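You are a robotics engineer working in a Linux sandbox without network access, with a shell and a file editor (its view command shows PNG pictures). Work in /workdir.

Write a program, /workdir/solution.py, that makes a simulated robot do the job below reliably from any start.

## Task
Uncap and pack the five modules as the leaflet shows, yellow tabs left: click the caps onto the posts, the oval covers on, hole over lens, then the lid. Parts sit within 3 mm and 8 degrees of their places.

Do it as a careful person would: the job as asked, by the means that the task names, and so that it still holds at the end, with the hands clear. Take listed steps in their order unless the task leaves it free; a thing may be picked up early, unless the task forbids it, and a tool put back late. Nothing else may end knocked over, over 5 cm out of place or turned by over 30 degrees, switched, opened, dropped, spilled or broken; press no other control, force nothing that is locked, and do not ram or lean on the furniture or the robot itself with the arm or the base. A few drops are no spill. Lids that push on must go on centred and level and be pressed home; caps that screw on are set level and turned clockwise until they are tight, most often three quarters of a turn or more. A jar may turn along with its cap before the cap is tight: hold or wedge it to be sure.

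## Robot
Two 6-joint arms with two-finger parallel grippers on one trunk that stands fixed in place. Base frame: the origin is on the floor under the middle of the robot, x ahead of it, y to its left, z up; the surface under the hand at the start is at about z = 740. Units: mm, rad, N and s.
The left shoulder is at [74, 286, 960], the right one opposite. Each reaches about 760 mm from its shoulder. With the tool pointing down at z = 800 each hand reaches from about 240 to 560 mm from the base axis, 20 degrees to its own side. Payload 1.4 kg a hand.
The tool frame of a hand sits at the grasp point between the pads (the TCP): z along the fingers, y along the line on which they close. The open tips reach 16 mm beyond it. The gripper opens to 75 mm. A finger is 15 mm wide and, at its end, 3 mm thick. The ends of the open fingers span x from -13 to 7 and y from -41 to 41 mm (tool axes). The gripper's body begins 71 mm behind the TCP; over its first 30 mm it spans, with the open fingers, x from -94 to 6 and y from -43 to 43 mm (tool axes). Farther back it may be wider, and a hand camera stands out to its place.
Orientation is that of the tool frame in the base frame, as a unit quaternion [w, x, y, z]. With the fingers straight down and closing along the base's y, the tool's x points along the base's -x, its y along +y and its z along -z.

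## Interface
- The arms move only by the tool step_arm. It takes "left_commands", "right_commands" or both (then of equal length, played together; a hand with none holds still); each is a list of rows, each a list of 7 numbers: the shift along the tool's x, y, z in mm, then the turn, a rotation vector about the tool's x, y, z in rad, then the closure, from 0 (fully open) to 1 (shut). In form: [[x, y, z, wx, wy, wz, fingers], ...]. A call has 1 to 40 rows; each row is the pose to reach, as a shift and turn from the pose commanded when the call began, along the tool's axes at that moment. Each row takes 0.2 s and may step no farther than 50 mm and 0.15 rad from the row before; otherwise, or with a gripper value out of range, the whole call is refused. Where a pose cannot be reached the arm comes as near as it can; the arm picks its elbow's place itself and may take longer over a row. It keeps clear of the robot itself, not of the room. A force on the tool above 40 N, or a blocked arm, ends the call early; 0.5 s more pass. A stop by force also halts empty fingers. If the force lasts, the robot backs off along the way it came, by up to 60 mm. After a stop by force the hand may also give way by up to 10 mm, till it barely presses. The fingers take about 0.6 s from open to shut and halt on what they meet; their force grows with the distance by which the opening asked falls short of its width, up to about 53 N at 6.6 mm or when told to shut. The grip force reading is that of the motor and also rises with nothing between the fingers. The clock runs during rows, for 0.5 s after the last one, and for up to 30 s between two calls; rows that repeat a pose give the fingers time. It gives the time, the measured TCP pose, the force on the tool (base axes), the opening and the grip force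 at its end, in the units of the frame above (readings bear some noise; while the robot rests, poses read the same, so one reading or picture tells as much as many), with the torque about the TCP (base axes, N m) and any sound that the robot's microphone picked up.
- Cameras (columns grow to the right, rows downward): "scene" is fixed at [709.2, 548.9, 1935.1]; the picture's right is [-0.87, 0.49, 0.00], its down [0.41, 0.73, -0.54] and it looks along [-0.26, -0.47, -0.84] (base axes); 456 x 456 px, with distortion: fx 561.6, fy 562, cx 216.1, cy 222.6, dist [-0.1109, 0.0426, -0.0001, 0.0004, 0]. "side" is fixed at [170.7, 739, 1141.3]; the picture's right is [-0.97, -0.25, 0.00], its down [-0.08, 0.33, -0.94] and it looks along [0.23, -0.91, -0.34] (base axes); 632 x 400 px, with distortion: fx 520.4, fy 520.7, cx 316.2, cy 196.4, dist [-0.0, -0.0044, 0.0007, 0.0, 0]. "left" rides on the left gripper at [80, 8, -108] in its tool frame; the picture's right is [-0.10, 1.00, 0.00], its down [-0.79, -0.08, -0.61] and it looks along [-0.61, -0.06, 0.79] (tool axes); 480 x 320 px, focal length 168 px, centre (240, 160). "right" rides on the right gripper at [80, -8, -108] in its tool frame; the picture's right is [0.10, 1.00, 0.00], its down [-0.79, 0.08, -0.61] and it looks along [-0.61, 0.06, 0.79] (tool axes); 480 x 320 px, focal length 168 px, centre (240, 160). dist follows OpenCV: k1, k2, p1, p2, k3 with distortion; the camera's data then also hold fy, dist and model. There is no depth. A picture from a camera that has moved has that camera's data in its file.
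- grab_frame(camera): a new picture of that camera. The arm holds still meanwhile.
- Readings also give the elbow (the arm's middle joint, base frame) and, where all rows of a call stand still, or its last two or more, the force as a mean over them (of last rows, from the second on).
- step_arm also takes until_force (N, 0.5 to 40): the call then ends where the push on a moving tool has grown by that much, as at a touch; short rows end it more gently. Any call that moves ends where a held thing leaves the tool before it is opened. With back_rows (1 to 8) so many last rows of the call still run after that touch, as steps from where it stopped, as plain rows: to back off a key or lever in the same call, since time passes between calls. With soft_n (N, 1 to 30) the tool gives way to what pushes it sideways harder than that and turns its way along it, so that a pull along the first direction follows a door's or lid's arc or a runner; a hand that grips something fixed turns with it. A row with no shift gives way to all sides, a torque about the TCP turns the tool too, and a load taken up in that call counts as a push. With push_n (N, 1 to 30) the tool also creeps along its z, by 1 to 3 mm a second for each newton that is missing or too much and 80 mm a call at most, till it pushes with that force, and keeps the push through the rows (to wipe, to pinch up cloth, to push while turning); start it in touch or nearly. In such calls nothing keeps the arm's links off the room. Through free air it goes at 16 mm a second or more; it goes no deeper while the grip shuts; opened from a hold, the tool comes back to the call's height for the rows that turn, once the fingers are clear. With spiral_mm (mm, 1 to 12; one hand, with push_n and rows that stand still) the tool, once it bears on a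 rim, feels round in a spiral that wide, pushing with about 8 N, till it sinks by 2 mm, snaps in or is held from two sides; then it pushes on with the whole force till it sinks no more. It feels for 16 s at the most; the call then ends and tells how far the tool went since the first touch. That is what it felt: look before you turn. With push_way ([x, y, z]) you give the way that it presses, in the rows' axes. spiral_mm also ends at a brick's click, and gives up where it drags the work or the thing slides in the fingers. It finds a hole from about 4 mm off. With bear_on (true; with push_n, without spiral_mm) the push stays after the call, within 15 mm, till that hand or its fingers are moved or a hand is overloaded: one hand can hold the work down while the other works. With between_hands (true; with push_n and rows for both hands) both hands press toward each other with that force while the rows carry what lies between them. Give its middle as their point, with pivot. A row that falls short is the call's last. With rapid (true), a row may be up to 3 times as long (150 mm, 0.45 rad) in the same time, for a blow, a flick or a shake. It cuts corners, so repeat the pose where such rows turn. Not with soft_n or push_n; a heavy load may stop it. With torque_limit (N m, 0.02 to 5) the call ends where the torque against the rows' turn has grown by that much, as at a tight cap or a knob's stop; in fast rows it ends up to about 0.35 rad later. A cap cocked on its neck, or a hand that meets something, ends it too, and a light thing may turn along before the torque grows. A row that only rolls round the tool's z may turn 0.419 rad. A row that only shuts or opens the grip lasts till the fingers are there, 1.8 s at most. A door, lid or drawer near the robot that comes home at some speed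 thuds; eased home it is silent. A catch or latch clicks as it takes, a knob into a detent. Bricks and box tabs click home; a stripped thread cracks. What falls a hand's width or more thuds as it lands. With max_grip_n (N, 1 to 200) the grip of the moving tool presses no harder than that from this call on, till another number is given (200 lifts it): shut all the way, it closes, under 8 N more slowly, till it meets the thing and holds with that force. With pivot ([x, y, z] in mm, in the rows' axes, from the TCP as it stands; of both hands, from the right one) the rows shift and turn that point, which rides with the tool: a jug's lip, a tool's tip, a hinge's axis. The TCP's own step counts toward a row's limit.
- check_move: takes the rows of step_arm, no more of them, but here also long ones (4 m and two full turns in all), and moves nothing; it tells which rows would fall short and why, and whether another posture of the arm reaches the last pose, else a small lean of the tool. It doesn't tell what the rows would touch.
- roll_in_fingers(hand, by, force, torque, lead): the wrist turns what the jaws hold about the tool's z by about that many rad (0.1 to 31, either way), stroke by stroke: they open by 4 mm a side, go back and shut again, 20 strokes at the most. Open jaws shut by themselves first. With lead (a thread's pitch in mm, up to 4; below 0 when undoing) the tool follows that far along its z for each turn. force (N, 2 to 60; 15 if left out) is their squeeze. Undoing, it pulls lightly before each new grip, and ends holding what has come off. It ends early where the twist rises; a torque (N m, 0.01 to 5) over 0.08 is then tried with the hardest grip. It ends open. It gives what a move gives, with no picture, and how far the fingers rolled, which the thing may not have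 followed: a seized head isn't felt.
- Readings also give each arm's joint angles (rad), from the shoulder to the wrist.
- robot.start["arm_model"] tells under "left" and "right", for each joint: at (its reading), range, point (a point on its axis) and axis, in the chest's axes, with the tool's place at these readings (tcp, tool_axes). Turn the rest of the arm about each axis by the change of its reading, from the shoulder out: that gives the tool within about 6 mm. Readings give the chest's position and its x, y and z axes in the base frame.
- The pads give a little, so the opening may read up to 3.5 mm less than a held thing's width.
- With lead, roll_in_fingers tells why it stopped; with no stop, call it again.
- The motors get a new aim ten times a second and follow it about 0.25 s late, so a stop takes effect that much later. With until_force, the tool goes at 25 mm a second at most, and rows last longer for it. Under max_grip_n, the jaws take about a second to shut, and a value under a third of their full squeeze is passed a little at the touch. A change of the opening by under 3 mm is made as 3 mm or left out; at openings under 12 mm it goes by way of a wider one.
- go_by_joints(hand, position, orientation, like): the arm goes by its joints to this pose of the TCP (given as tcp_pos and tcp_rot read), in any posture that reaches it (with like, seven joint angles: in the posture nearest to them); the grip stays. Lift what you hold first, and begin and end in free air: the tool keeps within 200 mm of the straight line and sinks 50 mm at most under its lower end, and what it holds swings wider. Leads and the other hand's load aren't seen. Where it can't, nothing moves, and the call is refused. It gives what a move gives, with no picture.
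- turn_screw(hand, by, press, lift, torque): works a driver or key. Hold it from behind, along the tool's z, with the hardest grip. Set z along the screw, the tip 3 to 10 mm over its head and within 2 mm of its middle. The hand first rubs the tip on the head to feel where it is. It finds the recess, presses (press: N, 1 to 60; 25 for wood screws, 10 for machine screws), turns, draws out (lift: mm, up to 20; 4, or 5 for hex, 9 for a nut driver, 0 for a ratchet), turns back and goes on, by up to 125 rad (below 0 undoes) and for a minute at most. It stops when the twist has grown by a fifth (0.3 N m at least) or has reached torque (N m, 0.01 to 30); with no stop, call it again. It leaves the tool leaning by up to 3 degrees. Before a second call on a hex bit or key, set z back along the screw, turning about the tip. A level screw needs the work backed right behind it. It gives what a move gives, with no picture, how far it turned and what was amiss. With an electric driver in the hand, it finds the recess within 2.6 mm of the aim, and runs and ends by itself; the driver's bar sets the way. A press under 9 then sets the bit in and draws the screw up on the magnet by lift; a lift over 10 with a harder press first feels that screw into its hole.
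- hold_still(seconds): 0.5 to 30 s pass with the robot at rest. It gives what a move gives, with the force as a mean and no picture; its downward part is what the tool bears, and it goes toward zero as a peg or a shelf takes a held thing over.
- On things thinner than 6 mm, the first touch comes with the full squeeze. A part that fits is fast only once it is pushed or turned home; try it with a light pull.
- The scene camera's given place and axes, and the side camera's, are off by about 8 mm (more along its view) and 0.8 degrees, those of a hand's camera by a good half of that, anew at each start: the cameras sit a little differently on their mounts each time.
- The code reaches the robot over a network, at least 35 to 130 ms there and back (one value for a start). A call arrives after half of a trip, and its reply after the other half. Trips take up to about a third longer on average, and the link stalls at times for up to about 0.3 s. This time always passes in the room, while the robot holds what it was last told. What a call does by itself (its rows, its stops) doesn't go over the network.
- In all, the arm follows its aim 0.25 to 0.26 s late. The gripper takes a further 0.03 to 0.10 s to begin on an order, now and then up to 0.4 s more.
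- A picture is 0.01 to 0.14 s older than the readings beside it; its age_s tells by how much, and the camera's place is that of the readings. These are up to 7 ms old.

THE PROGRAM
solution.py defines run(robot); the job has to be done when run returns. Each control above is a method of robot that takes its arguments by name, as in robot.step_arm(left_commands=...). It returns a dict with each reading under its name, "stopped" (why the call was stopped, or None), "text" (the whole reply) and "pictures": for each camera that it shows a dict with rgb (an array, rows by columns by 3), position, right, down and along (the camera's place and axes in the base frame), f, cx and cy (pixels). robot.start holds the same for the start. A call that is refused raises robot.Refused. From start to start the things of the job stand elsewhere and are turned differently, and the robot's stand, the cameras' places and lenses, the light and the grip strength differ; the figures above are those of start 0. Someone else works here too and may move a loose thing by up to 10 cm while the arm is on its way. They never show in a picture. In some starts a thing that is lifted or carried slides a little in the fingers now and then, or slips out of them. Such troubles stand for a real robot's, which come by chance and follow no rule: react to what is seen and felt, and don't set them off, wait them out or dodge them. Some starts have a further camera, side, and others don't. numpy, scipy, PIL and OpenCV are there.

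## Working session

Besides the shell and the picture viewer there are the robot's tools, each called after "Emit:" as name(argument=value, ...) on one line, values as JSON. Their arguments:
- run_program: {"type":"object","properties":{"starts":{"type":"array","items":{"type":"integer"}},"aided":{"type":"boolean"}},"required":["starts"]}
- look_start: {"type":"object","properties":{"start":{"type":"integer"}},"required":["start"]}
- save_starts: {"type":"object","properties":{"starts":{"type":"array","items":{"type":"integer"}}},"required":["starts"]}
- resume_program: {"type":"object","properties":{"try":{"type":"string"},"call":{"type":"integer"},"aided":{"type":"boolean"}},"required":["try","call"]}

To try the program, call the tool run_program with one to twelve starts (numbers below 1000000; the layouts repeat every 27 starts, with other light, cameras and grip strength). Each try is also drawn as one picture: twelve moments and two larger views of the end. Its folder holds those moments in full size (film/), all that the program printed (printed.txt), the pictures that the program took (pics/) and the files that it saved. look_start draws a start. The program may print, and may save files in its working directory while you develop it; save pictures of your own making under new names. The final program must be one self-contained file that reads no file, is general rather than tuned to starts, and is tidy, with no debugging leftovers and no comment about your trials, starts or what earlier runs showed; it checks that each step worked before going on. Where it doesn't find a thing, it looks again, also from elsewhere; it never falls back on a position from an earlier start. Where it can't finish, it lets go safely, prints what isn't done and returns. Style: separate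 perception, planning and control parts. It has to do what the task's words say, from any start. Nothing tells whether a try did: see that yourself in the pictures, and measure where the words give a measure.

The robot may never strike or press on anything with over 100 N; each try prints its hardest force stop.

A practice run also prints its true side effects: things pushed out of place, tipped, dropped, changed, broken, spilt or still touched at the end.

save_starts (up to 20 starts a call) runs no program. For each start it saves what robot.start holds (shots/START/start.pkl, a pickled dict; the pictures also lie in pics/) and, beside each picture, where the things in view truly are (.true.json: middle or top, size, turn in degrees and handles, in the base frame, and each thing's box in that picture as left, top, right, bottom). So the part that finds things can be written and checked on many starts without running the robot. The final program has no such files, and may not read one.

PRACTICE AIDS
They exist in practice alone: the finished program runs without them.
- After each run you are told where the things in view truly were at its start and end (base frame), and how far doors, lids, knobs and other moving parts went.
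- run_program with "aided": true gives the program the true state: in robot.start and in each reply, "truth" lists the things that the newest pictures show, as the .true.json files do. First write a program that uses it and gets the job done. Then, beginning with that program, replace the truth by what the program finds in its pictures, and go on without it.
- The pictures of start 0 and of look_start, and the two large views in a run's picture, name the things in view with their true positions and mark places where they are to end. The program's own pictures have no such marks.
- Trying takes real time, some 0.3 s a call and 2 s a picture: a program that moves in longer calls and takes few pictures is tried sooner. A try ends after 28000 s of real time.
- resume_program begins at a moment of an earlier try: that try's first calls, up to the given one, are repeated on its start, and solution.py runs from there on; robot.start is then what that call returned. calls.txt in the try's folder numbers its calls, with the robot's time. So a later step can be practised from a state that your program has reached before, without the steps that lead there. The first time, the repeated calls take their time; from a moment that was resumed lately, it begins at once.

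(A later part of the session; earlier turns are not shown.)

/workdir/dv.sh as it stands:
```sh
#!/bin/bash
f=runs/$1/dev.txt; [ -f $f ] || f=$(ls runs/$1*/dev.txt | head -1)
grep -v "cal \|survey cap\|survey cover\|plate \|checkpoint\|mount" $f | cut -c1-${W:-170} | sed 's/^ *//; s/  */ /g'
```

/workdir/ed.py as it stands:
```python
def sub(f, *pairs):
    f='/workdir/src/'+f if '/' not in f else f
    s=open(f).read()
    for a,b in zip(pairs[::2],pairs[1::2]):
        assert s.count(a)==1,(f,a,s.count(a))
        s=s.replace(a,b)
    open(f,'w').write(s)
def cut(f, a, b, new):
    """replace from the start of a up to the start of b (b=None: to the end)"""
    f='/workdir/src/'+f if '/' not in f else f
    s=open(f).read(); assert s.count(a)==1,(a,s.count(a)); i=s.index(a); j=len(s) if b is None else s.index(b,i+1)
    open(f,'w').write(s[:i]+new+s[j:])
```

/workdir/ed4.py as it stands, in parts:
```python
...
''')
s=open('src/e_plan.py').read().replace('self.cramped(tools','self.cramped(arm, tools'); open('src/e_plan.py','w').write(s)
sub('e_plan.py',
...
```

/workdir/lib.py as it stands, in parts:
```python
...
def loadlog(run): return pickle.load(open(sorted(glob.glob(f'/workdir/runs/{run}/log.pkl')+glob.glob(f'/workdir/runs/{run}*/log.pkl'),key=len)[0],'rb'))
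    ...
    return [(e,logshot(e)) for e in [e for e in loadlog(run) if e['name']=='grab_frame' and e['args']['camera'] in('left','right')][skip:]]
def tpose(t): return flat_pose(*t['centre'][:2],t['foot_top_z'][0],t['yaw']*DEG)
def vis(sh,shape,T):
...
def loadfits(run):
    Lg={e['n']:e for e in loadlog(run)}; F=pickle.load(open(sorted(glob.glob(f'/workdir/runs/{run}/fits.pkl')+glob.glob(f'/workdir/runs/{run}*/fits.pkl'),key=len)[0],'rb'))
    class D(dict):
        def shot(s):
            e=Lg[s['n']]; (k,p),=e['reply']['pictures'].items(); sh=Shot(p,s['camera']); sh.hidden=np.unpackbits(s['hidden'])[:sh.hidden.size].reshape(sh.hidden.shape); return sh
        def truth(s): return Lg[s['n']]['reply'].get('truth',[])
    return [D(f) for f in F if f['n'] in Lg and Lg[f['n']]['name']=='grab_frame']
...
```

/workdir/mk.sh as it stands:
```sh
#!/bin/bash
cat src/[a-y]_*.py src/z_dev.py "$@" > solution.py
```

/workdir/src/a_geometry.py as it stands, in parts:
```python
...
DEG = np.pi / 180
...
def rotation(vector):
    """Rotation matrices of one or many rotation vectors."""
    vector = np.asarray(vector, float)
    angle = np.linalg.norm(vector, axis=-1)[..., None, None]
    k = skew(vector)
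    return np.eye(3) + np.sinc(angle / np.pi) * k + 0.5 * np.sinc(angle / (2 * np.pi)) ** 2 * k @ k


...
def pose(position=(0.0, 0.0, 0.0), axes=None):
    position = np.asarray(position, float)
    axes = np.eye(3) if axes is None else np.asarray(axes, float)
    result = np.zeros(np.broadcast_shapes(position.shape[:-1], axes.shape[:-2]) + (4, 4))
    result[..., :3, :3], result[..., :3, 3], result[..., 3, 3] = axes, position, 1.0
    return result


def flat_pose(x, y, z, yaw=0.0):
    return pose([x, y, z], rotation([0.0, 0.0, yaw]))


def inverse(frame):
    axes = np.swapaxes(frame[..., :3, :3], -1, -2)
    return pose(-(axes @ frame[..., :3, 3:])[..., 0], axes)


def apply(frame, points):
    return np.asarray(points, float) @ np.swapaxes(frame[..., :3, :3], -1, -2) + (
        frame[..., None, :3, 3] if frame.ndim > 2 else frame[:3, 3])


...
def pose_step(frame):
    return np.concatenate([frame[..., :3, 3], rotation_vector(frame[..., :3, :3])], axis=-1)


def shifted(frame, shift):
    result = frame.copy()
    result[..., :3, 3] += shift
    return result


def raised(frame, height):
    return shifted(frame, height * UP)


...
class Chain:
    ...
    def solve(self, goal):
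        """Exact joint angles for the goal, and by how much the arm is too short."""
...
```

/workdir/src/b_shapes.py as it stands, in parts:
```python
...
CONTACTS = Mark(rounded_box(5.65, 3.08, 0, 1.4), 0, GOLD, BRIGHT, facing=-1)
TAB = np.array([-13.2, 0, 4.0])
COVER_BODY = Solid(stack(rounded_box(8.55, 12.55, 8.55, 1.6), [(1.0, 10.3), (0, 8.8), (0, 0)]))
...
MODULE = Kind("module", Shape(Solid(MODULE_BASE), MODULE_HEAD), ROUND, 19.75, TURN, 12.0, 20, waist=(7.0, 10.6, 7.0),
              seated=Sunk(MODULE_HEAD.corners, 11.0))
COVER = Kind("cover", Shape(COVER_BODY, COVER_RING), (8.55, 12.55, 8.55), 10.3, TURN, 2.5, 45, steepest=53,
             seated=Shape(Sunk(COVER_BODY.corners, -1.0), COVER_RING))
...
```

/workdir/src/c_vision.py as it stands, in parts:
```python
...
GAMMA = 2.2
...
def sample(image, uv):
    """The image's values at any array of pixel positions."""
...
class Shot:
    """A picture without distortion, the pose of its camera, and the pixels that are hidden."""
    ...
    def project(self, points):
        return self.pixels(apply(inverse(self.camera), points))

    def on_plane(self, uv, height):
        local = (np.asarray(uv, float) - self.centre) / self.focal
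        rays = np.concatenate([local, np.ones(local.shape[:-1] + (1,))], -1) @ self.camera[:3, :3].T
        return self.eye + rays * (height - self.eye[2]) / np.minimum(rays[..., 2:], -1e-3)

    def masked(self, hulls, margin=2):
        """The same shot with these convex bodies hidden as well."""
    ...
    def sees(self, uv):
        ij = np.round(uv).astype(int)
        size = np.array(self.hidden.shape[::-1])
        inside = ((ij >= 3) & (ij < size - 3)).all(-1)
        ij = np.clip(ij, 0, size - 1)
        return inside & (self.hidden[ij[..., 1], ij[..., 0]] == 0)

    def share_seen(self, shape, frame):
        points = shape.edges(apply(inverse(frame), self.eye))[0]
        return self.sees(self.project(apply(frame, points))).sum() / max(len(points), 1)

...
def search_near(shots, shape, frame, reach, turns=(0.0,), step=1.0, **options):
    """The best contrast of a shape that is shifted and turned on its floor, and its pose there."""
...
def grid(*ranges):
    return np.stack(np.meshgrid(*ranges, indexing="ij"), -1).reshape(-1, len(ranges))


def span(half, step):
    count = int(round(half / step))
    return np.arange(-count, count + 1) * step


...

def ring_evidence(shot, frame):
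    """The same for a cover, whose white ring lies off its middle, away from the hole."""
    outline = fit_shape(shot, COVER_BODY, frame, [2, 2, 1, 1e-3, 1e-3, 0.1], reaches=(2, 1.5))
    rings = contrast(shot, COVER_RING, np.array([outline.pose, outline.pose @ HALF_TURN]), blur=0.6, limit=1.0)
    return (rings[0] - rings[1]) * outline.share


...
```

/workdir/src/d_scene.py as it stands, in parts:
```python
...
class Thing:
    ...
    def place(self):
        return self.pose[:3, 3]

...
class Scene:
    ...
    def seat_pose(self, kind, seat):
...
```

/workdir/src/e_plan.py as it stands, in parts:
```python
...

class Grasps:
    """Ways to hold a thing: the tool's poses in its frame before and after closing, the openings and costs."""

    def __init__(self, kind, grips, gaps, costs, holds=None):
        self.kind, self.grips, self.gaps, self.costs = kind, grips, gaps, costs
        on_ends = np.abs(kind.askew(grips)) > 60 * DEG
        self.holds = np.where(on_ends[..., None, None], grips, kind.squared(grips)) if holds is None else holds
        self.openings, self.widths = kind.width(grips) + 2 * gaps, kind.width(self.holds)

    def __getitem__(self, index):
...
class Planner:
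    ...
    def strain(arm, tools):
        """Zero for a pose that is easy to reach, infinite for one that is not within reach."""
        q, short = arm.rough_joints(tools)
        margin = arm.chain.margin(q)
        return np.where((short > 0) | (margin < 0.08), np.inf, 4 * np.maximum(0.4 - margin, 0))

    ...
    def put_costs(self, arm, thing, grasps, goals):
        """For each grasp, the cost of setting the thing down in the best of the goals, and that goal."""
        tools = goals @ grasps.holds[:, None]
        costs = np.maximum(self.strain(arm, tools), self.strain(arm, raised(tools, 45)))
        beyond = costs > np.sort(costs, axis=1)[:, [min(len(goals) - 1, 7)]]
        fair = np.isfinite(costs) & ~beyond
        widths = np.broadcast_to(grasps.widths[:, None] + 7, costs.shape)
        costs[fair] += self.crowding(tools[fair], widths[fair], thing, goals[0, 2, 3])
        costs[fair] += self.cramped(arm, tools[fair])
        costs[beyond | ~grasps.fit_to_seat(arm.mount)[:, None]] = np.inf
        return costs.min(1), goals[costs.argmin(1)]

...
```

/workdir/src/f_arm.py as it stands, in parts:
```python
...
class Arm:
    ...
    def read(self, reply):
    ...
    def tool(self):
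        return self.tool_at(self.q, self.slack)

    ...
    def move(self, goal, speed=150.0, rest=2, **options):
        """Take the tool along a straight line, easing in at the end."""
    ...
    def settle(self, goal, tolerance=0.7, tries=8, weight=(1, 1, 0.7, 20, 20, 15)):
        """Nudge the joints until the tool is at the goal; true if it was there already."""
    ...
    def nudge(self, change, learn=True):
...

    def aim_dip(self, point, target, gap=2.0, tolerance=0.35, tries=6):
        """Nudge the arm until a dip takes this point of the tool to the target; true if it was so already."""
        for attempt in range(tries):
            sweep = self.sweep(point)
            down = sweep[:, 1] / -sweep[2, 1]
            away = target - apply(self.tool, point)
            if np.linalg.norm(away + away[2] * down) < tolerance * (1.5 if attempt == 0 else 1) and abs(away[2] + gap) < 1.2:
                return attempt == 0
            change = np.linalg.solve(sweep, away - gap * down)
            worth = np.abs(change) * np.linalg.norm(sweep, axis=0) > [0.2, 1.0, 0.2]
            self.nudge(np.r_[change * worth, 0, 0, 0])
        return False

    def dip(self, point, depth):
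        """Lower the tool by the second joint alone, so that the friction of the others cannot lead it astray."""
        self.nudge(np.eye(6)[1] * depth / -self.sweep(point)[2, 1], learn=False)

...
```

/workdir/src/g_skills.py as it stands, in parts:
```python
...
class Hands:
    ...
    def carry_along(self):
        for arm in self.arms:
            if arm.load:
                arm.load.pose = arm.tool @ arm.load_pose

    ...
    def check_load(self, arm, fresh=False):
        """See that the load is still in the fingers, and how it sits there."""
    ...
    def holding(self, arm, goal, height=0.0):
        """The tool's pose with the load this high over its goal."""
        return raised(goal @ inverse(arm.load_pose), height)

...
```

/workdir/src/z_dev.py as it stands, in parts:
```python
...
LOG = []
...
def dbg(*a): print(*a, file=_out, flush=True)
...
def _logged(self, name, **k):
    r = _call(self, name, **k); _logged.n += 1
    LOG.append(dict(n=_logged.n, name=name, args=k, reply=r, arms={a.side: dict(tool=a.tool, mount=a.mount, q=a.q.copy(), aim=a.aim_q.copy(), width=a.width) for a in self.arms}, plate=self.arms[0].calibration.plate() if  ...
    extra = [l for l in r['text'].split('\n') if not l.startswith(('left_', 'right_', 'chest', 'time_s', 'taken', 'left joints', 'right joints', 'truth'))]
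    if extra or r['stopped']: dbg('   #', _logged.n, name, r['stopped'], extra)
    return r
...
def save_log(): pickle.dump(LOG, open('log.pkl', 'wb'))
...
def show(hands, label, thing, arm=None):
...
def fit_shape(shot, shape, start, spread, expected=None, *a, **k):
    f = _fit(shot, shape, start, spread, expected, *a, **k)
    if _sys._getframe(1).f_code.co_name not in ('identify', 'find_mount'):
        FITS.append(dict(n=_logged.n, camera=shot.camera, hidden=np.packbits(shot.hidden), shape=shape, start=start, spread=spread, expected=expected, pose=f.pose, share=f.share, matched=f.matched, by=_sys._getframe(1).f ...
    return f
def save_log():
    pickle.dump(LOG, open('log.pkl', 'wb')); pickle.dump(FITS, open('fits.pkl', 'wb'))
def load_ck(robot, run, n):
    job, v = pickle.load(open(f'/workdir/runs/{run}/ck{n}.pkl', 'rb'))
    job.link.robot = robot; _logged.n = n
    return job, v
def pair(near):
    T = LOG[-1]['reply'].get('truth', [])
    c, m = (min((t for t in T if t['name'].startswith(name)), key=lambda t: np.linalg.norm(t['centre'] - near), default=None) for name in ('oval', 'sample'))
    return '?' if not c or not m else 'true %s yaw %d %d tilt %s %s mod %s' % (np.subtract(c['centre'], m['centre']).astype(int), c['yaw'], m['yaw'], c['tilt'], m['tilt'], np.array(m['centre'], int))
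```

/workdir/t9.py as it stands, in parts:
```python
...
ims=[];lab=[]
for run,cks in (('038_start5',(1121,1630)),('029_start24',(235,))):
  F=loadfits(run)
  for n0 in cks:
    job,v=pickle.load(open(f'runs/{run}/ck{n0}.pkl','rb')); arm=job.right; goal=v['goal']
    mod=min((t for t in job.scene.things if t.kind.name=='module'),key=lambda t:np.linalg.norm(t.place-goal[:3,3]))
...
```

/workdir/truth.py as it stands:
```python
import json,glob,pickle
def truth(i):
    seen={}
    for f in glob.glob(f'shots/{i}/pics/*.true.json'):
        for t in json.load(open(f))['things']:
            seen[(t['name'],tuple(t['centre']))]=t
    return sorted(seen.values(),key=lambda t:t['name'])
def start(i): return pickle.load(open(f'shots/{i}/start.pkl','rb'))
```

View /workdir/v/a.png

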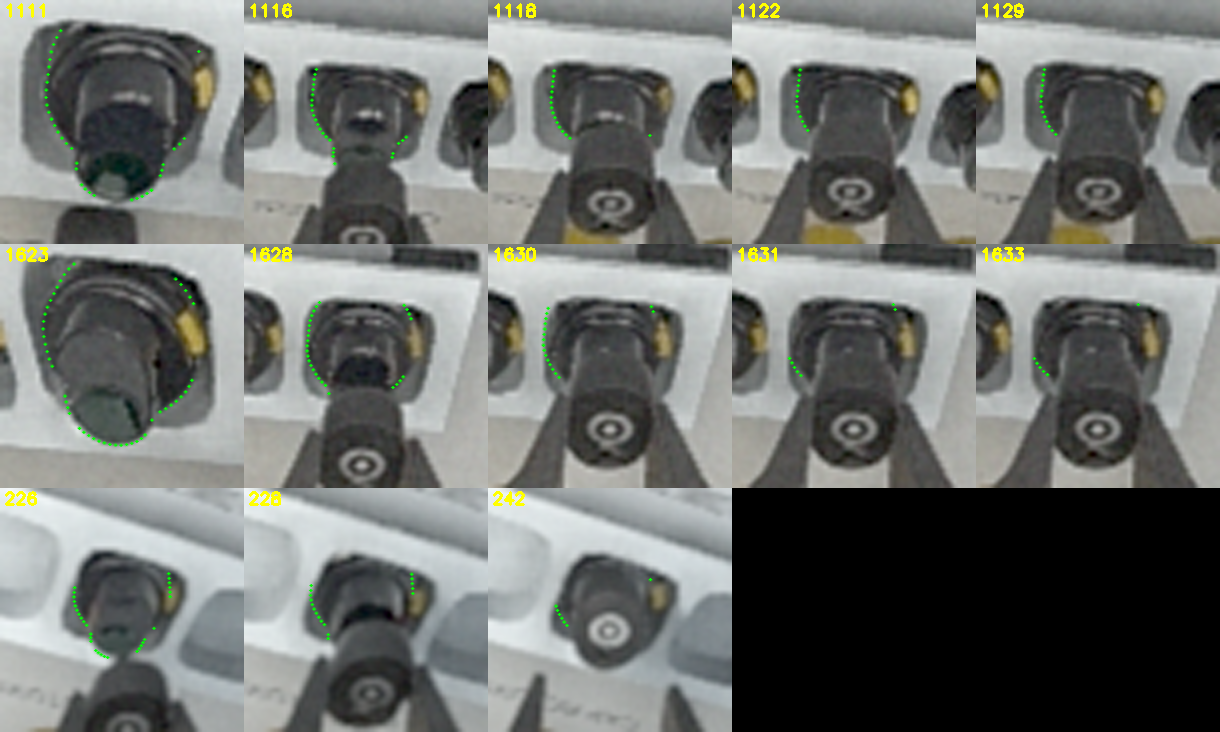

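```bash
cd /workdir; cat > t10.py <<'E'
from lib import *
def tab(s,P,z=6.0):
    c=s.project(apply(P,[-12.9,0,z])); px=np.linalg.norm(s.project(apply(P,[-11.9,0,z]))-c)
    uv=c+grid(span(9*px,.5),span(9*px,.5)); rgb=sample(s.rgb,uv)
    y=(rgb[:,0]+rgb[:,1])/2-rgb[:,2]; y=y-np.median(y); top=y.max()
    w=np.maximum(y-.35*top,0); m=w@uv/w.sum()
    return s.on_plane(m,P[2,3]+z)[:2],top,(w>0).sum()/4/px**2
for run,cks in (('038_start5',(1001,1121,1288,1451,1554,1630)),('029_start24',(235,))):
  F=loadfits(run)
  for n0 in cks:
    job,v=pickle.load(open(f'runs/{run}/ck{n0}.pkl','rb')); arm=job.right; goal=v['goal']
    mod=min((t for t in job.scene.things if t.kind.name=='module'),key=lambda t:np.linalg.norm(t.place-goal[:3,3]))
    print('---',n0,'inspect',mod.place)
    fs=[f for f in F if n0-14<f['n']<=n0+22 and f['by']=='refine' and len(f['shape'].corners)==len(COVER.shape.corners)]
    for f in fs:
        h=f['pose'][:3,3]-goal[:3,3]
        if np.linalg.norm(h)>60: continue
        s=f.shot(); xy,top,area=tab(s,mod.pose)
        T=min((t for t in f.truth() if t['name'].startswith('sample')),key=lambda t:np.linalg.norm(t['centre']-mod.place))
        txt=''
        if h[0]>20:
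            s=s.masked([apply(f['pose'],COVER.shape.corners)],1); st=search_near([s],MODULE.seated,mod.pose,3)[1]
            g=fit_shape(s,MODULE.seated,st,[2,2,.1,.002,.002,.002],mod.pose,(2,1.5)); txt='head %s %d'%(g.pose[:2,3],g.matched)
        print(f['n'],h.round(0),'tab',xy-[0,12.9],'%.0f %.0f'%(top,area),'true',T['centre'][:2],T['yaw'],txt)
E
python t10.py
```

```text
--- 1001 inspect [393.86 -85.46 750.88]
992 [ 40. -35.  -3.] tab [392.88 -86.2 ] 85 18 true [395.0, -88.0] -91.0 head [396.04 -86.93] 14
997 [ 0.  4. 24.] tab [393.93 -88.27] 82 24 true [395.0, -88.0] -91.0 
999 [ 2.  1. 12.] tab [393.58 -87.95] 60 24 true [395.0, -88.0] -91.0 
1002 [ 0. -1.  9.] tab [393.68 -87.34] 60 23 true [395.0, -88.0] -91.0 
1009 [ 0.  0. 10.] tab [394.28 -88.12] 80 22 true [395.0, -88.0] -91.0 
1016 [ 1.  0. 10.] tab [394.54 -88.1 ] 78 22 true [395.0, -88.0] -91.0 
1018 [0. 0. 8.] tab [393.45 -88.33] 68 23 true [395.0, -88.0] -91.0 
1020 [1. 1. 8.] tab [393.58 -88.21] 73 21 true [396.0, -88.0] -91.0 
1022 [-1. -1.  9.] tab [394.03 -88.87] 83 20 true [395.0, -88.0] -91.0 
--- 1121 inspect [395.23 -18.51 750.88]
1111 [36. -1. -5.] tab [391.85 -18.97] 87 18 true [394.0, -19.0] -91.0 head [394.98 -18.77] 7
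1116 [-1.  0. 24.] tab [392.48 -19.29] 59 20 true [394.0, -19.0] -91.0 
1118 [ 0.  1. 12.] tab [392.72 -19.54] 40 18 true [394.0, -19.0] -91.0 
1122 [-0. -0. 10.] tab [393.37 -19.4 ] 91 18 true [394.0, -19.0] -91.0 
1129 [0. 0. 9.] tab [392.78 -19.43] 64 19 true [394.0, -19.0] -91.0 
1131 [0. 0. 8.] tab [392.66 -19.44] 60 20 true [394.0, -19.0] -91.0 
1133 [0. 0. 8.] tab [392.53 -19.5 ] 59 20 true [394.0, -19.0] -91.0 
1135 [-0. -0. 12.] tab [393.36 -19.32] 87 20 true [395.0, -19.0] -91.0 
1137 [ 1.  1. 10.] tab [393.05 -19.56] 60 20 true [395.0, -19.0] -91.0 
1139 [1. 0. 8.] tab [393.07 -19.49] 58 21 true [394.0, -19.0] -91.0 
1141 [1. 0. 8.] tab [392.77 -19.58] 63 21 true [394.0, -19.0] -91.0 
1143 [ 0. -0. 12.] tab [393.33 -19.64] 72 19 true [395.0, -19.0] -91.0 
--- 1288 inspect [394.69 -19.85 750.86]
1278 [36. -1. -6.] tab [391.85 -20.31] 85 20 true [394.0, -20.0] -91.0 head [392.88 -18.9 ] 9
1283 [-2. -0. 21.] tab [392.64 -20.61] 61 22 true [394.0, -20.0] -91.0 
1285 [-3. -1.  9.] tab [392.86 -20.57] 77 20 true [394.0, -20.0] -91.0 
1289 [-0. -0. 10.] tab [394.47 -20.37] 73 21 true [395.0, -20.0] -91.0 
1296 [ 1.  2. 10.] tab [394.12 -19.62] 41 25 true [396.0, -19.0] -92.0 
1301 [0. 0. 9.] tab [394.58 -19.63] 76 20 true [396.0, -20.0] -91.0 
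1303 [0. 0. 8.] tab [393.73 -19.55] 63 19 true [396.0, -20.0] -91.0 
1305 [1. 0. 8.] tab [394.02 -19.71] 57 18 true [396.0, -20.0] -91.0 
1307 [ 0. -1. 10.] tab [394.6  -19.98] 59 24 true [396.0, -20.0] -91.0 
--- 1451 inspect [395.3  -88.03 750.88]
1443 [ 38. -32.  -1.] tab [391.37 -87.45] 99 20 true [394.0, -89.0] -92.0 head [394.86 -88.06] 5
1448 [ 1.  2. 18.] tab [392.04 -89.07] 81 24 true [394.0, -89.0] -92.0 
1450 [ 0.  1. 11.] tab [392.68 -88.98] 59 26 true [394.0, -89.0] -92.0 
1452 [-0. -0. 10.] tab [392.74 -88.95] 65 22 true [394.0, -89.0] -92.0 
1454 [ 2.  1. 11.] tab [392.97 -89.17] 67 21 true [394.0, -89.0] -92.0 
1456 [1. 1. 8.] tab [392.36 -89.03] 66 23 true [394.0, -89.0] -92.0 
1458 [1. 1. 8.] tab [392.25 -88.97] 68 23 true [394.0, -89.0] -92.0 
1460 [ 1. -0. 11.] tab [393.42 -88.93] 70 22 true [394.0, -89.0] -92.0 
1464 [ 1.  0. 10.] tab [393.4  -88.52] 63 23 true [394.0, -89.0] -92.0 
1466 [ 1. -0.  8.] tab [392.96 -88.73] 76 23 true [394.0, -89.0] -92.0 
1468 [-2. -1.  2.] tab [392.13 -89.3 ] 83 22 true [393.0, -89.0] -90.0 
--- 1554 inspect [395.15 -20.29 750.86]
1549 [ 4. -3. 21.] tab [391.57 -20.44] 81 27 true [394.0, -21.0] -91.0 
1551 [-1.  2. 10.] tab [392.48 -20.92] 87 24 true [394.0, -21.0] -91.0 
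1555 [-1.  1. 10.] tab [392.14 -21.32] 62 25 true [394.0, -21.0] -91.0 
1562 [ 1.  1. 10.] tab [391.29 -21.32] 59 30 true [394.0, -21.0] -91.0 
1564 [1. 1. 8.] tab [392.14 -20.51] 47 25 true [395.0, -20.0] -92.0 
1566 [3. 3. 8.] tab [393.03 -19.41] 53 26 true [396.0, -19.0] -91.0 
1568 [ 3.  2. 13.] tab [393.72 -19.59] 68 25 true [396.0, -19.0] -91.0 
1570 [0. 0. 9.] tab [394.23 -19.35] 89 22 true [396.0, -19.0] -91.0 
1572 [-0. -0.  8.] tab [393.3  -19.88] 77 23 true [396.0, -19.0] -92.0 
1574 [0. 0. 8.] tab [393.26 -19.76] 79 23 true [396.0, -19.0] -91.0 
1576 [ 1.  1. 12.] tab [393.21 -19.84] 66 27 true [395.0, -19.0] -91.0 
--- 1630 inspect [396.34  47.22 750.91]
1623 [35. 35. -4.] tab [393.08  45.36] 94 24 true [395.0, 47.0] -91.0 head [396.31  46.35] 7
1628 [ 0. -0. 22.] tab [392.99  45.91] 44 27 true [395.0, 47.0] -91.0 
1630 [ 0.  0. 10.] tab [393.2   46.01] 58 27 true [395.0, 47.0] -91.0 
1631 [ 0.  0. 10.] tab [393.21  45.9 ] 56 25 true [395.0, 47.0] -91.0 
1633 [ 0.  0. 10.] tab [393.64  46.28] 58 24 true [395.0, 47.0] -91.0 
1635 [1. 1. 9.] tab [393.01  46.08] 64 24 true [396.0, 47.0] -91.0 
1637 [1. 1. 9.] tab [393.12  46.13] 58 26 true [396.0, 47.0] -91.0 
1639 [-1. -1. 11.] tab [394.6   46.85] 67 23 true [396.0, 47.0] -91.0 
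1644 [ 1.  1. 10.] tab [393.23  46.18] 61 23 true [395.0, 47.0] -91.0 
1648 [0. 0. 9.] tab [393.39  46.18] 49 25 true [395.0, 47.0] -90.0 
1650 [-0.  0.  9.] tab [392.68  45.95] 46 27 true [395.0, 47.0] -90.0 
1652 [-0. -0.  8.] tab [392.59  45.92] 43 26 true [395.0, 47.0] -90.0 
--- 235 inspect [344.24 -20.56 751.97]
226 [-0.  1. 34.] tab [341.3  -20.73] 36 32 true [345.0, -21.0] -89.0 
228 [-0.  1. 18.] tab [342.09 -20.58] 34 31 true [345.0, -21.0] -89.0 
242 [-0. -0.  1.] tab [340.38 -21.48] 37 29 true [345.0, -22.0] -83.0 
```

```bash
cd /workdir; cat > t11.py <<'E'
from lib import *
from scipy.optimize import least_squares
def tabuv(s,P,z=6.0):
    c=s.project(apply(P,[-12.9,0,z])); px=168/np.linalg.norm(s.eye-P[:3,3])
    uv=c+grid(span(8*px,.5),span(8*px,.5)); rgb=sample(s.rgb,uv)
    y=(rgb[:,0]+rgb[:,1])/2-rgb[:,2]; y=y-np.median(y); top=y.max()
    w=np.maximum(y-.25*top,0); w=np.minimum(w,.35*top); m=w@uv/w.sum()
    return m,top,s.sees(uv[w>0]).all()
D=[]
for run,ns,off in (('038_start5',(660,1790),(.9,.1)),('029_start24',(205,236),(-.5,.2))):
  F=loadfits(run); cam={}
  for f in F:
    if f['by']=='refine' and ns[0]<f['n']<ns[1]: cam.setdefault(f['n'],f)
  for n,f in cam.items():
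    T=f.truth(); cov=[t for t in T if t['name'].startswith('oval')]; s=None
    for t in T:
        if not t['name'].startswith('sample') or abs(t['foot_top_z'][0]-751)>1.1 or t['tilt']>1 or abs(t['yaw']+90)>5: continue
        P=flat_pose(t['centre'][0]+off[0],t['centre'][1]+off[1],751,t['yaw']*DEG)
        eye=apply(inverse(P),f['camera'][:3,3])
        if np.linalg.norm(eye)>190 or eye[1]>-40 or abs(eye[0])>70: continue
        if s is None:
            s=f.shot(); s.hidden[:]=0; e=loadlog.cache[run][n] if 0 else None
            s=s.masked([apply(flat_pose(*c['centre'][:2],c['centre'][2]-5,c['yaw']*DEG),COVER.shape.corners) for c in cov],3)
        if s.share_seen(MODULE.seated,P)<.95: continue
        g=fit_shape(s,MODULE.seated,search_near([s],MODULE.seated,P,1.5,step=.5,blur=.8)[1],[1,1,.05,.002,.002,.002],P,(2,1.5))
        if g.matched<14 or g.share<.85: continue
        m,top,ok=tabuv(s,g.pose)
        if ok and top>25: D.append((run[:3],n,s,g.pose,m,eye,t['centre'],top))
print(len(D))
def res(p): return np.array([(lambda q:(q[:2]))(apply(inverse(P),s.on_plane(m,P[2,3]+p[2])))-p[:2] for _,n,s,P,m,eye,_,_ in D])
r=least_squares(lambda p:(res(p)*[1,.3]).ravel(),[-12.9,0,6],loss='soft_l1',f_scale=.2); print(r.x); R=res(r.x); print('rms',R.std(0))
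E_=np.array([d[5] for d in D]); az=np.arctan2(E_[:,0],E_[:,2])/DEG; el=np.arctan2(-E_[:,1],E_[:,2])/DEG
for a0,a1 in ((-40,-18),(-18,-6),(-6,6),(6,18),(18,40)):
  for e0,e1 in ((20,38),(38,48),(48,75)):
    k=(az>=a0)&(az<a1)&(el>=e0)&(el<e1)
    if k.sum(): print(a0,e0,k.sum(),R[k].mean(0),R[k].std(0))
for run in ('038','029'):
    k=np.array([d[0]==run for d in D]); print(run,k.sum(),R[k].mean(0), np.array([d[3][:2,3]-d[6][:2] for d in D])[k].std(0))
E
python t11.py
```

```text
172
[-11.96  -5.2    8.34]
rms [0.12 0.24]
-40 20 3 [-0.09  0.29] [0.18 0.13]
-40 38 57 [-0.02  0.1 ] [0.12 0.2 ]
-18 20 2 [-0.13  0.2 ] [0.03 0.08]
-18 38 57 [ 0.02 -0.17] [0.11 0.19]
-6 38 2 [0.13 0.05] [0.06 0.14]
6 20 2 [0.02 0.19] [0.03 0.09]
6 38 5 [0.06 0.18] [0.08 0.21]
18 20 4 [-0.05 -0.08] [0.15 0.29]
18 38 40 [-0.01  0.03] [0.14 0.22]
038 172 [-0. -0.] [0.41 0.55]
029 0 [nan nan] [nan nan]/workdir/t11.py:38: RuntimeWarning: Mean of empty slice.
  k=np.array([d[0]==run for d in D]); print(run,k.sum(),R[k].mean(0), np.array([d[3][:2,3]-d[6][:2] for d in D])[k].std(0))
numpy/_core/_methods.py:136: RuntimeWarning: invalid value encountered in divide
  ret = um.true_divide(
numpy/_core/_methods.py:222: RuntimeWarning: Degrees of freedom <= 0 for slice
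  ret = _var(a, axis=axis, dtype=dtype, out=out, ddof=ddof,
numpy/_core/_methods.py:180: RuntimeWarning: invalid value encountered in divide
  arrmean = um.true_divide(arrmean, div, out=arrmean,
numpy/_core/_methods.py:211: RuntimeWarning: invalid value encountered in divide
  ret = um.true_divide(
```

```bash
cd /workdir; python - <<'E'
from ed import *
sub('src/c_vision.py','''def ring_evidence(shot, frame):''','''def track_tab(shot, frame):
    """The pose of a module that has slid in its pocket, from its yellow tab; None if that does not show."""
    point = apply(frame, TAB_IN_POCKET)
    uv = shot.project(point) + grid(span(8, 0.4), span(8, 0.4)) * shot.focal / np.linalg.norm(shot.eye - point)
    red, green, blue = (np.maximum(sample(shot.rgb, uv), 1).T / 255) ** GAMMA
    yellow = red + green - blue * np.median((red + green) / blue)
    weights = np.clip(yellow / yellow.max() - 0.25, 0, 0.35)
    if yellow.max() < 0.08 * np.percentile(red + green, 90) or not 25 < np.count_nonzero(weights) < 400:
        return None
    return shifted(frame, shot.on_plane(weights @ uv / weights.sum(), point[2]) - point)


def ring_evidence(shot, frame):''')
sub('src/b_shapes.py','TAB = np.array([-13.2, 0, 4.0])','TAB, TAB_IN_POCKET = np.array([-13.2, 0, 4.0]), np.array([-12.0, -5.2, 8.3])     # its middle, and that of what shows of it')
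s=open('t11.py').read()
s=s.replace("m,top,ok=tabuv(s,g.pose)","m,top,ok=tabuv(s,g.pose); Q=track_tab(s,g.pose)\n        if Q is None: print('none',n); continue\n        m=s.project(apply(Q,TAB_IN_POCKET))")
s=s.replace(",('029_start24',(205,236),(-.5,.2))",",").replace("('038','029')","('038',)")
open('t11.py','w').write(s)
E
python t11.py
```

```text
172
[-11.94  -5.24   8.47]
rms [0.13 0.25]
-40 20 3 [-0.09  0.27] [0.08 0.1 ]
-40 38 57 [0.01 0.03] [0.14 0.26]
-18 20 2 [-0.12  0.03] [0.02 0.18]
-18 38 57 [-0.01 -0.09] [0.14 0.27]
-6 38 2 [0.01 0.1 ] [0.02 0.09]
6 20 2 [-0.02  0.12] [0.04 0.03]
6 38 5 [0.03 0.12] [0.08 0.19]
18 20 4 [-0.01 -0.09] [0.09 0.19]
18 38 40 [0.01 0.04] [0.13 0.19]
038 172 [-0. -0.] [0.41 0.55]
```

```bash
cd /workdir; cat > e25.py <<'E'
import traceback
def run(robot):
    job, v = load_ck(robot,'038_start5',1121)
    arm=job.right; cover=arm.load; goal=v['goal']; rng=np.random.default_rng(1)
    module=min((t for t in job.scene.things if t.kind is MODULE),key=lambda t:np.linalg.norm(t.place-goal[:3,3]))
    entry=8.2
    try:
        for k in range(40):
            tilt=0 if k%20<10 else 7*DEG
            dither=np.r_[rng.uniform(-.7,.7,2),0]
            s=np.sign(goal[0,1])
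            tip=np.array([0,s*11.,0]) if tilt else np.zeros(3); bias=np.array([0,s*.65,0])*bool(tilt)
            lean=pose(tip)@pose(axes=rotation([-s*tilt,0,0]))@pose(-tip)
            def mouth(): return raised(job.scene.seat_pose(COVER,module.seat),entry)
            job.move(arm,job.holding(arm,mouth()@lean,4.5),30)
            n0=_logged.n
            arm.settle(job.holding(arm,mouth()@lean,3.5),1.0,3,(.3,.3,.3,40,40,40))
            for _ in range(4):
                job.check_load(arm); shot=Shot(LOG[-1]['reply']['pictures']['right'],arm.tool@arm.mount)
                P=track_tab(shot,module.pose)
                if P is not None: module.pose=P
                point=apply(arm.load_pose,tip)
                if arm.aim_dip(point,apply(mouth(),tip+bias+dither),3.0,0.3): break
            sweep=arm.sweep(point); down=sweep[:,1]/-sweep[2,1]; away=apply(arm.tool,point)-apply(mouth(),tip+bias)
            land=mouth()[:3,:3].T@(away+away[2]*down); job.carry_along(); rot=pose_step(inverse(mouth())@cover.pose)[3:]/DEG
            m0=module.place.copy()
            arm.dip(point,away[2]+3.5+22*np.tan(tilt))
            job.check_load(arm); shot=Shot(LOG[-1]['reply']['pictures']['right'],arm.tool@arm.mount); P=track_tab(shot,module.pose)
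            z=cover.place[2]-mouth()[2,3]
            dbg('TRY',k,'%d'%(tilt/DEG),'calls',_logged.n-n0,'land',land[:2],'gap %.1f'%away[2],'rot',rot.round(0),'z %.1f'%z,'IN' if z<-1.5 else '--','moved',None if P is None else (P[:2,3]-m0[:2]).round(1),pair(cover.place))
            if job.link.clicks and 'snap' in str(LOG[-2]['reply'].get('heard')): break
            job.move(arm,raised(arm.tool,3.5-z),20,1)
    except Exception:
        dbg(traceback.format_exc()); print('EXC', traceback.format_exc()[-300:])
    finally: save_log()
E
./mk.sh e25.py
```

```text
(no output)
```

Emit:
resume_program(try="038_start5", call=1121, aided=true)

```text
start 5: the program ran to its end; ended at 2599 s after 806 calls; force stops 0; side effects: strip cover is still touched; picture: runs/040_start5/film.png
truly, at the start (base frame, mm): blister strip middle [356.0, -287.0, 746.0], turned -90.0 degrees; sample module middle [416.0, 344.0, 758.0], turned -50.0 degrees; sample module middle [420.0, 239.0, 758.0], turned -145.0 degrees; sample module middle [358.0, 286.0, 758.0], turned 25.0 degrees; sample module middle [294.0, 333.0, 758.0], turned -105.0 degrees; sample module middle [299.0, 226.0, 758.0], turned 75.0 degrees; round transport cap middle [416.0, 344.0, 765.0], turned -50.0 degrees; oval face cover middle [544.0, -48.0, 745.0], turned 6.0 degrees; round transport cap middle [420.0, 239.0, 765.0], turned -145.0 degrees; oval face cover middle [432.0, -285.0, 753.0], turned -1.0 degrees; round transport cap middle [358.0, 286.0, 765.0], turned 25.0 degrees; oval face cover middle [610.0, -281.0, 745.0], turned 162.0 degrees; round transport cap middle [294.0, 333.0, 765.0], turned -105.0 degrees; oval face cover middle [582.0, -379.0, 745.0], turned -127.0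 degrees; round transport cap middle [299.0, 226.0, 765.0], turned 75.0 degrees; oval face cover middle [427.0, -385.0, 753.0], turned -151.0 degrees
truly, at the end (base frame, mm): blister strip middle [395.0, -21.0, 756.0], turned -90.0 degrees; sample module middle [395.0, -22.0, 761.0], turned -89.0 degrees; sample module middle [396.0, 46.0, 761.0], turned -91.0 degrees; sample module middle [395.0, 13.0, 761.0], turned -101.0 degrees; sample module middle [394.0, -89.0, 761.0], turned -92.0 degrees; sample module middle [395.0, -55.0, 761.0], turned -90.0 degrees; round transport cap middle [470.0, -65.0, 767.0], turned 148.0 degrees; oval face cover middle [396.0, -22.0, 779.0], turned -89.0 degrees; round transport cap middle [470.0, 70.0, 767.0], turned 135.0 degrees; oval face cover middle [432.0, -285.0, 753.0], turned -1.0 degrees; round transport cap middle [470.0, 25.0, 767.0], turned -112.0 degrees; oval face cover middle [610.0, -281.0, 745.0], turned 162.0 degrees; round transport cap middle [470.0, -20.0, 767.0], turned -36.0 degrees; oval face cover middle [310.0, -26.0, 745.0], turned 21.0 degrees; round transport cap middle [470.0, -110.0, 767.0], turned -43.0 degrees; oval face cover middle [427.0, -385.0, 753.0], turned -151.0 degrees
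```

```bash
cd /workdir; ./dv.sh 040_start5 | grep "TRY\|snap\|Error" | cut -c1-175
```

```text
TRY 0 0 calls 14 land [0.33 0.79] gap 3.0 rot [-0. 0. -1.] z -0.0 -- moved [-0. -0.2] true [ 2 0 15] yaw -91 -91 tilt 1 1 mod [394 -19 761]
TRY 1 0 calls 15 land [-0.68 0.76] gap 3.7 rot [ 0. -0. 0.] z -0.0 -- moved [ 0.2 -0.2] true [ 2 1 15] yaw -90 -91 tilt 2 1 mod [394 -19 761]
TRY 2 0 calls 26 land [-0.75 0.58] gap 3.3 rot [ 0. 0. -1.] z -0.3 -- moved [-0.8 0.1] true [ 2 1 15] yaw -91 -92 tilt 1 1 mod [396 -19 761]
TRY 3 0 calls 26 land [ 0.38 -0.09] gap 2.9 rot [ 0. -0. 0.] z -0.2 -- moved [-1.1 -0.3] true [ 1 0 15] yaw -90 -94 tilt 1 1 mod [396 -20 761]
TRY 4 0 calls 24 land [ 0.12 -0.76] gap 2.1 rot [ 0. -0. 0.] z 0.1 -- moved [-0.9 -0.1] true [ 2 1 15] yaw -90 -94 tilt 1 1 mod [396 -20 761]
TRY 5 0 calls 24 land [ 0.32 -0.1 ] gap 2.4 rot [ 0. -0. 0.] z -0.1 -- moved [-0.2 -0.3] true [ 1 0 15] yaw -90 -95 tilt 1 1 mod [397 -19 761]
TRY 6 0 calls 30 land [-0.54 0.9 ] gap 3.2 rot [ 0. 0. -0.] z -0.1 -- moved [-0.7 -0.1] true [ 3 1 15] yaw -90 -95 tilt 1 1 mod [397 -19 761]
TRY 7 0 calls 30 land [ 0.67 -0.84] gap 2.4 rot [-0. -0. 0.] z -0.3 -- moved [ 0.8 -0.2] true [-1 0 15] yaw -89 -94 tilt 1 2 mod [397 -19 761]
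TRY 8 0 calls 26 land [ 0.03 -1.04] gap 2.8 rot [-0. 0. -0.] z -0.3 -- moved [-0.8 -0.1] true [ 1 1 15] yaw -90 -97 tilt 0 1 mod [397 -19 761]
TRY 9 0 calls 16 land [-0.3 0.05] gap 2.8 rot [-0. -0. 0.] z -0.6 -- moved [-0.3 -0.2] true [ 1 0 15] yaw -89 -97 tilt 1 1 mod [397 -18 761]
TRY 10 7 calls 15 land [ 0.42 -0.39] gap 3.0 rot [-7. -0. -1.] z -1.5 IN moved [-0.1 -0.6] true [ 2 0 14] yaw -89 -96 tilt 7 1 mod [396 -19 761]
TRY 11 7 calls 24 land [0.03 0.82] gap 4.0 rot [-7. -0. 0.] z -1.9 IN moved [ 0.3 -1.1] true [ 2 0 13] yaw -88 -90 tilt 7 1 mod [396 -21 761]
TRY 12 7 calls 8 land [0.29 0.19] gap 3.7 rot [-7. -0. -0.] z -4.2 IN moved [ 0. -1.] true [ 0 0 10] yaw -89 -89 tilt 8 3 mod [396 -23 762]
TRY 13 7 calls 22 land [ 0.04 -0.36] gap 2.8 rot [-7. -0. 0.] z -4.4 IN moved [ 0.1 -0.9] true [ 1 0 10] yaw -88 -89 tilt 8 3 mod [393 -23 762]
TRY 14 7 calls 11 land [-0.41 1.03] gap 3.8 rot [-7. 0. -0.] z -1.6 IN moved [-0.2 -0.2] true [ 2 0 14] yaw -89 -90 tilt 7 0 mod [394 -22 761]
TRY 15 7 calls 26 land [-1.38 0.82] gap 5.1 rot [-6. 0. 0.] z -2.0 IN moved [-0.2 0.2] true [ 2 1 13] yaw -88 -89 tilt 7 1 mod [395 -22 761]
TRY 16 7 calls 24 land [0.4 0.02] gap 2.8 rot [-7. 0. -0.] z -5.4 IN moved [ 0.5 -1. ] true [ 0 -1 9] yaw -88 -89 tilt 7 4 mod [395 -23 762]
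TRY 17 7 calls 16 land [0.1 0.47] gap 3.3 rot [-7. -0. 0.] z -2.3 IN moved [-0.1 -0.4] true [ 2 0 13] yaw -88 -89 tilt 7 1 mod [394 -20 761]
TRY 18 7 calls 20 land [-0.57 0.12] gap 3.5 rot [-7. 0. -1.] z -1.1 -- moved [0.3 0.7] true [ 3 0 14] yaw -89 -89 tilt 6 1 mod [394 -19 761]
TRY 19 7 calls 9 land [-0.1 -0.24] gap 1.9 rot [-7. -0. 0.] z -4.6 IN moved [-0.2 -1.2] true [ 0 1 10] yaw -88 -89 tilt 7 0 mod [394 -21 761]
TRY 20 0 calls 17 land [-0.08 0.53] gap 2.8 rot [-0. 0. -1.] z -6.4 IN moved [ 0.1 -1.4] true [ 0 -1 7] yaw -89 -89 tilt 1 1 mod [393 -22 762]
TRY 21 0 calls 15 land [ 0.05 -0.06] gap 3.1 rot [-0. -0. 0.] z -3.5 IN moved [ 1.1 -0.3] true [-1 0 10] yaw -88 -89 tilt 1 4 mod [393 -23 762]
TRY 22 0 calls 23 land [ 0.45 -0.08] gap 3.4 rot [-0. -0. -0.] z -5.9 IN moved [ 0.5 -1. ] true [-1 0 8] yaw -88 -89 tilt 1 4 mod [393 -23 762]
TRY 23 0 calls 10 land [0.17 0.47] gap 2.0 rot [-0. -0. -0.] z 0.2 -- moved [-0.4 -0.3] true [ 2 0 15] yaw -88 -89 tilt 1 1 mod [393 -21 761]
TRY 24 0 calls 21 land [-0.71 0.3 ] gap 4.0 rot [-0. 0. 0.] z -0.3 -- moved [-0.2 -0.1] true [ 1 1 15] yaw -88 -90 tilt 1 1 mod [394 -22 761]
TRY 25 0 calls 16 land [0.35 0.19] gap 2.4 rot [-1. 0. -0.] z -0.7 -- moved [-0.6 -0.4] true [ 1 0 15] yaw -89 -90 tilt 0 1 mod [394 -22 761]
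TRY 26 0 calls 14 land [-0.29 0.51] gap 2.2 rot [-0. -0. 0.] z -0.4 -- moved [-0.3 -0.3] true [ 1 1 15] yaw -88 -90 tilt 1 2 mod [394 -22 761]
TRY 27 0 calls 24 land [-0.32 -0.44] gap 2.2 rot [-0. -0. -0.] z 0.2 -- moved [0. 0.4] true [ 2 1 15] yaw -88 -90 tilt 1 0 mod [395 -21 761]
TRY 28 0 calls 13 land [0.92 0.44] gap 3.0 rot [1. 0. 0.] z -0.3 -- moved [-0.6 -0.2] true [ 1 -1 15] yaw -88 -90 tilt 1 2 mod [395 -21 761]
TRY 29 0 calls 17 land [ 0.86 -0.09] gap 2.1 rot [-0. -0. 0.] z -0.2 -- moved [-0.8 -0.3] true [ 2 -1 15] yaw -89 -90 tilt 1 1 mod [395 -21 761]
TRY 30 7 calls 11 land [-0.62 -0.4 ] gap 3.9 rot [-6. -0. -0.] z -1.4 -- moved [-0.3 0.4] true [ 1 0 14] yaw -88 -89 tilt 6 1 mod [395 -21 761]
TRY 31 7 calls 21 land [0.28 0.61] gap 2.8 rot [-7. -0. 0.] z -1.3 -- moved [ 0.5 -0.9] true [ 1 1 14] yaw -88 -90 tilt 7 1 mod [396 -22 761]
TRY 32 7 calls 23 land [ 0.67 -0.49] gap 3.5 rot [-7. 0. -1.] z -4.7 IN moved [ 1.2 -0.5] true [ 1 -1 9] yaw -89 -88 tilt 7 4 mod [394 -23 762]
TRY 33 7 calls 20 land [-0.17 0.34] gap 2.9 rot [-7. -0. 1.] z -4.7 IN moved [ 0.2 -0.7] true [0 0 9] yaw -87 -87 tilt 7 3 mod [394 -23 762]
TRY 34 7 calls 9 land [0.24 0.81] gap 3.2 rot [-7. 0. -0.] z -1.3 -- moved [-0.7 -0.3] true [ 2 0 14] yaw -88 -89 tilt 7 1 mod [394 -22 761]
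TRY 35 7 calls 24 land [-0.32 0.05] gap 2.4 rot [-6. 0. 0.] z -6.0 IN moved [-0.1 -1.1] true [0 0 8] yaw -88 -87 tilt 7 3 mod [393 -23 762]
TRY 36 7 calls 8 land [ 0.79 -0.14] gap 3.4 rot [-7. -0. 0.] z -3.9 IN moved [-0.1 -0.9] true [ 0 -1 10] yaw -88 -88 tilt 7 3 mod [393 -23 762]
TRY 37 7 calls 14 land [ 0.53 -0.83] gap 3.1 rot [-7. 0. -0.] z -4.5 IN moved [ 1. -0.5] true [0 0 9] yaw -89 -90 tilt 7 3 mod [393 -23 762]
TRY 38 7 calls 12 land [0.63 0.38] gap 2.0 rot [-7. -0. 0.] z -1.3 -- moved [ 0.2 -0.2] true [ 2 0 14] yaw -88 -89 tilt 6 1 mod [393 -22 761]
TRY 39 7 calls 8 land [0.41 0.35] gap 2.8 rot [-7. 0. -1.] z -1.9 IN moved [-0.3 -0.3] true [ 1 0 13] yaw -89 -89 tilt 7 1 mod [394 -22 761]
```

```bash
cd /workdir; cp -r src src_bak2
python - <<'E'
from ed import *
sub('src/b_shapes.py','np.array([-12.0, -5.2, 8.3])','np.array([-12.3, -4.4, 8.5])')
# ---- planner: hooked pose must be in reach
sub('src/e_plan.py','''class Grasps:
    """Ways''','''def hook(kind, holds):
    """The tilt with which a load enters its seat: a cover leads with the end that is away from the camera."""
    angle = 9 * DEG * (kind is COVER) * np.sign(holds[..., 1, 0])
    return pose(axes=rotation(np.multiply.outer(angle, [1.0, 0, 0])))


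class Grasps:
    """Ways''',
'''        costs = np.maximum(self.strain(arm, tools), self.strain(arm, raised(tools, 45)))
        beyond =''','''        entering = raised(goals @ (hook(thing.kind, grasps.holds) @ grasps.holds)[:, None], 10)
        costs = np.max([self.strain(arm, frames) for frames in (tools, entering, raised(tools, 45))], axis=0)
        beyond =''')
cut('src/f_arm.py','    def aim_dip(','    def dip(','''    def aim_dip(self, point, mouth, gap, leeway, tries=6):
        """Nudge the arm until a dip takes this point of the tool through the mouth; true if it was so already."""
        for attempt in range(tries):
            sweep = self.sweep(point)
            down = sweep[:, 1] / -sweep[2, 1]
            away = mouth[:3, 3] - apply(self.tool, point)
            miss = np.linalg.norm((away + away[2] * down) @ mouth[:3, :2] / leeway)
            if miss < (1.4 if attempt == 0 else 1) and abs(away[2] + gap) < 2.2:
                return attempt == 0
            change = np.linalg.solve(sweep, away - gap * down)
            worth = np.abs(change) * np.linalg.norm(sweep, axis=0) > [0.6 * min(leeway), 1.8, 0.6 * min(leeway)]
            self.nudge(np.r_[change * worth, 0, 0, 0])
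        return False

''')
E
cat ed.py; ./dv.sh 038_start5 | grep -n "TROUBLE" | head -30
```

```text
def sub(f, *pairs):
    f='/workdir/src/'+f if '/' not in f else f
    s=open(f).read()
    for a,b in zip(pairs[::2],pairs[1::2]):
        assert s.count(a)==1,(f,a,s.count(a))
        s=s.replace(a,b)
    open(f,'w').write(s)
def cut(f, a, b, new):
    """replace from the start of a up to the start of b (b=None: to the end)"""
    f='/workdir/src/'+f if '/' not in f else f
    s=open(f).read(); assert s.count(a)==1,(a,s.count(a)); i=s.index(a); j=len(s) if b is None else s.index(b,i+1)
    open(f,'w').write(s[:i]+new+s[j:])
198:TROUBLE the cap does not come off
263:TROUBLE the module is not in its seat
289:TROUBLE the module is not where it was
351:TROUBLE the module is not where it was
354:TROUBLE no module is in sight
357:TROUBLE no module is in sight
360:TROUBLE no module is in sight
365:TROUBLE the module is not where it was
368:TROUBLE no module is in sight
371:TROUBLE no module is in sight
375:TROUBLE no module is in sight
378:TROUBLE no module is in sight
462:TROUBLE the cover finds no way onto its seat
542:TROUBLE the cover finds no way onto its seat
549:TROUBLE the cover is not where it was
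555:TROUBLE the cover is not where it was
648:TROUBLE the cover finds no way onto its seat
884:TROUBLE the cover finds no way onto its seat
```

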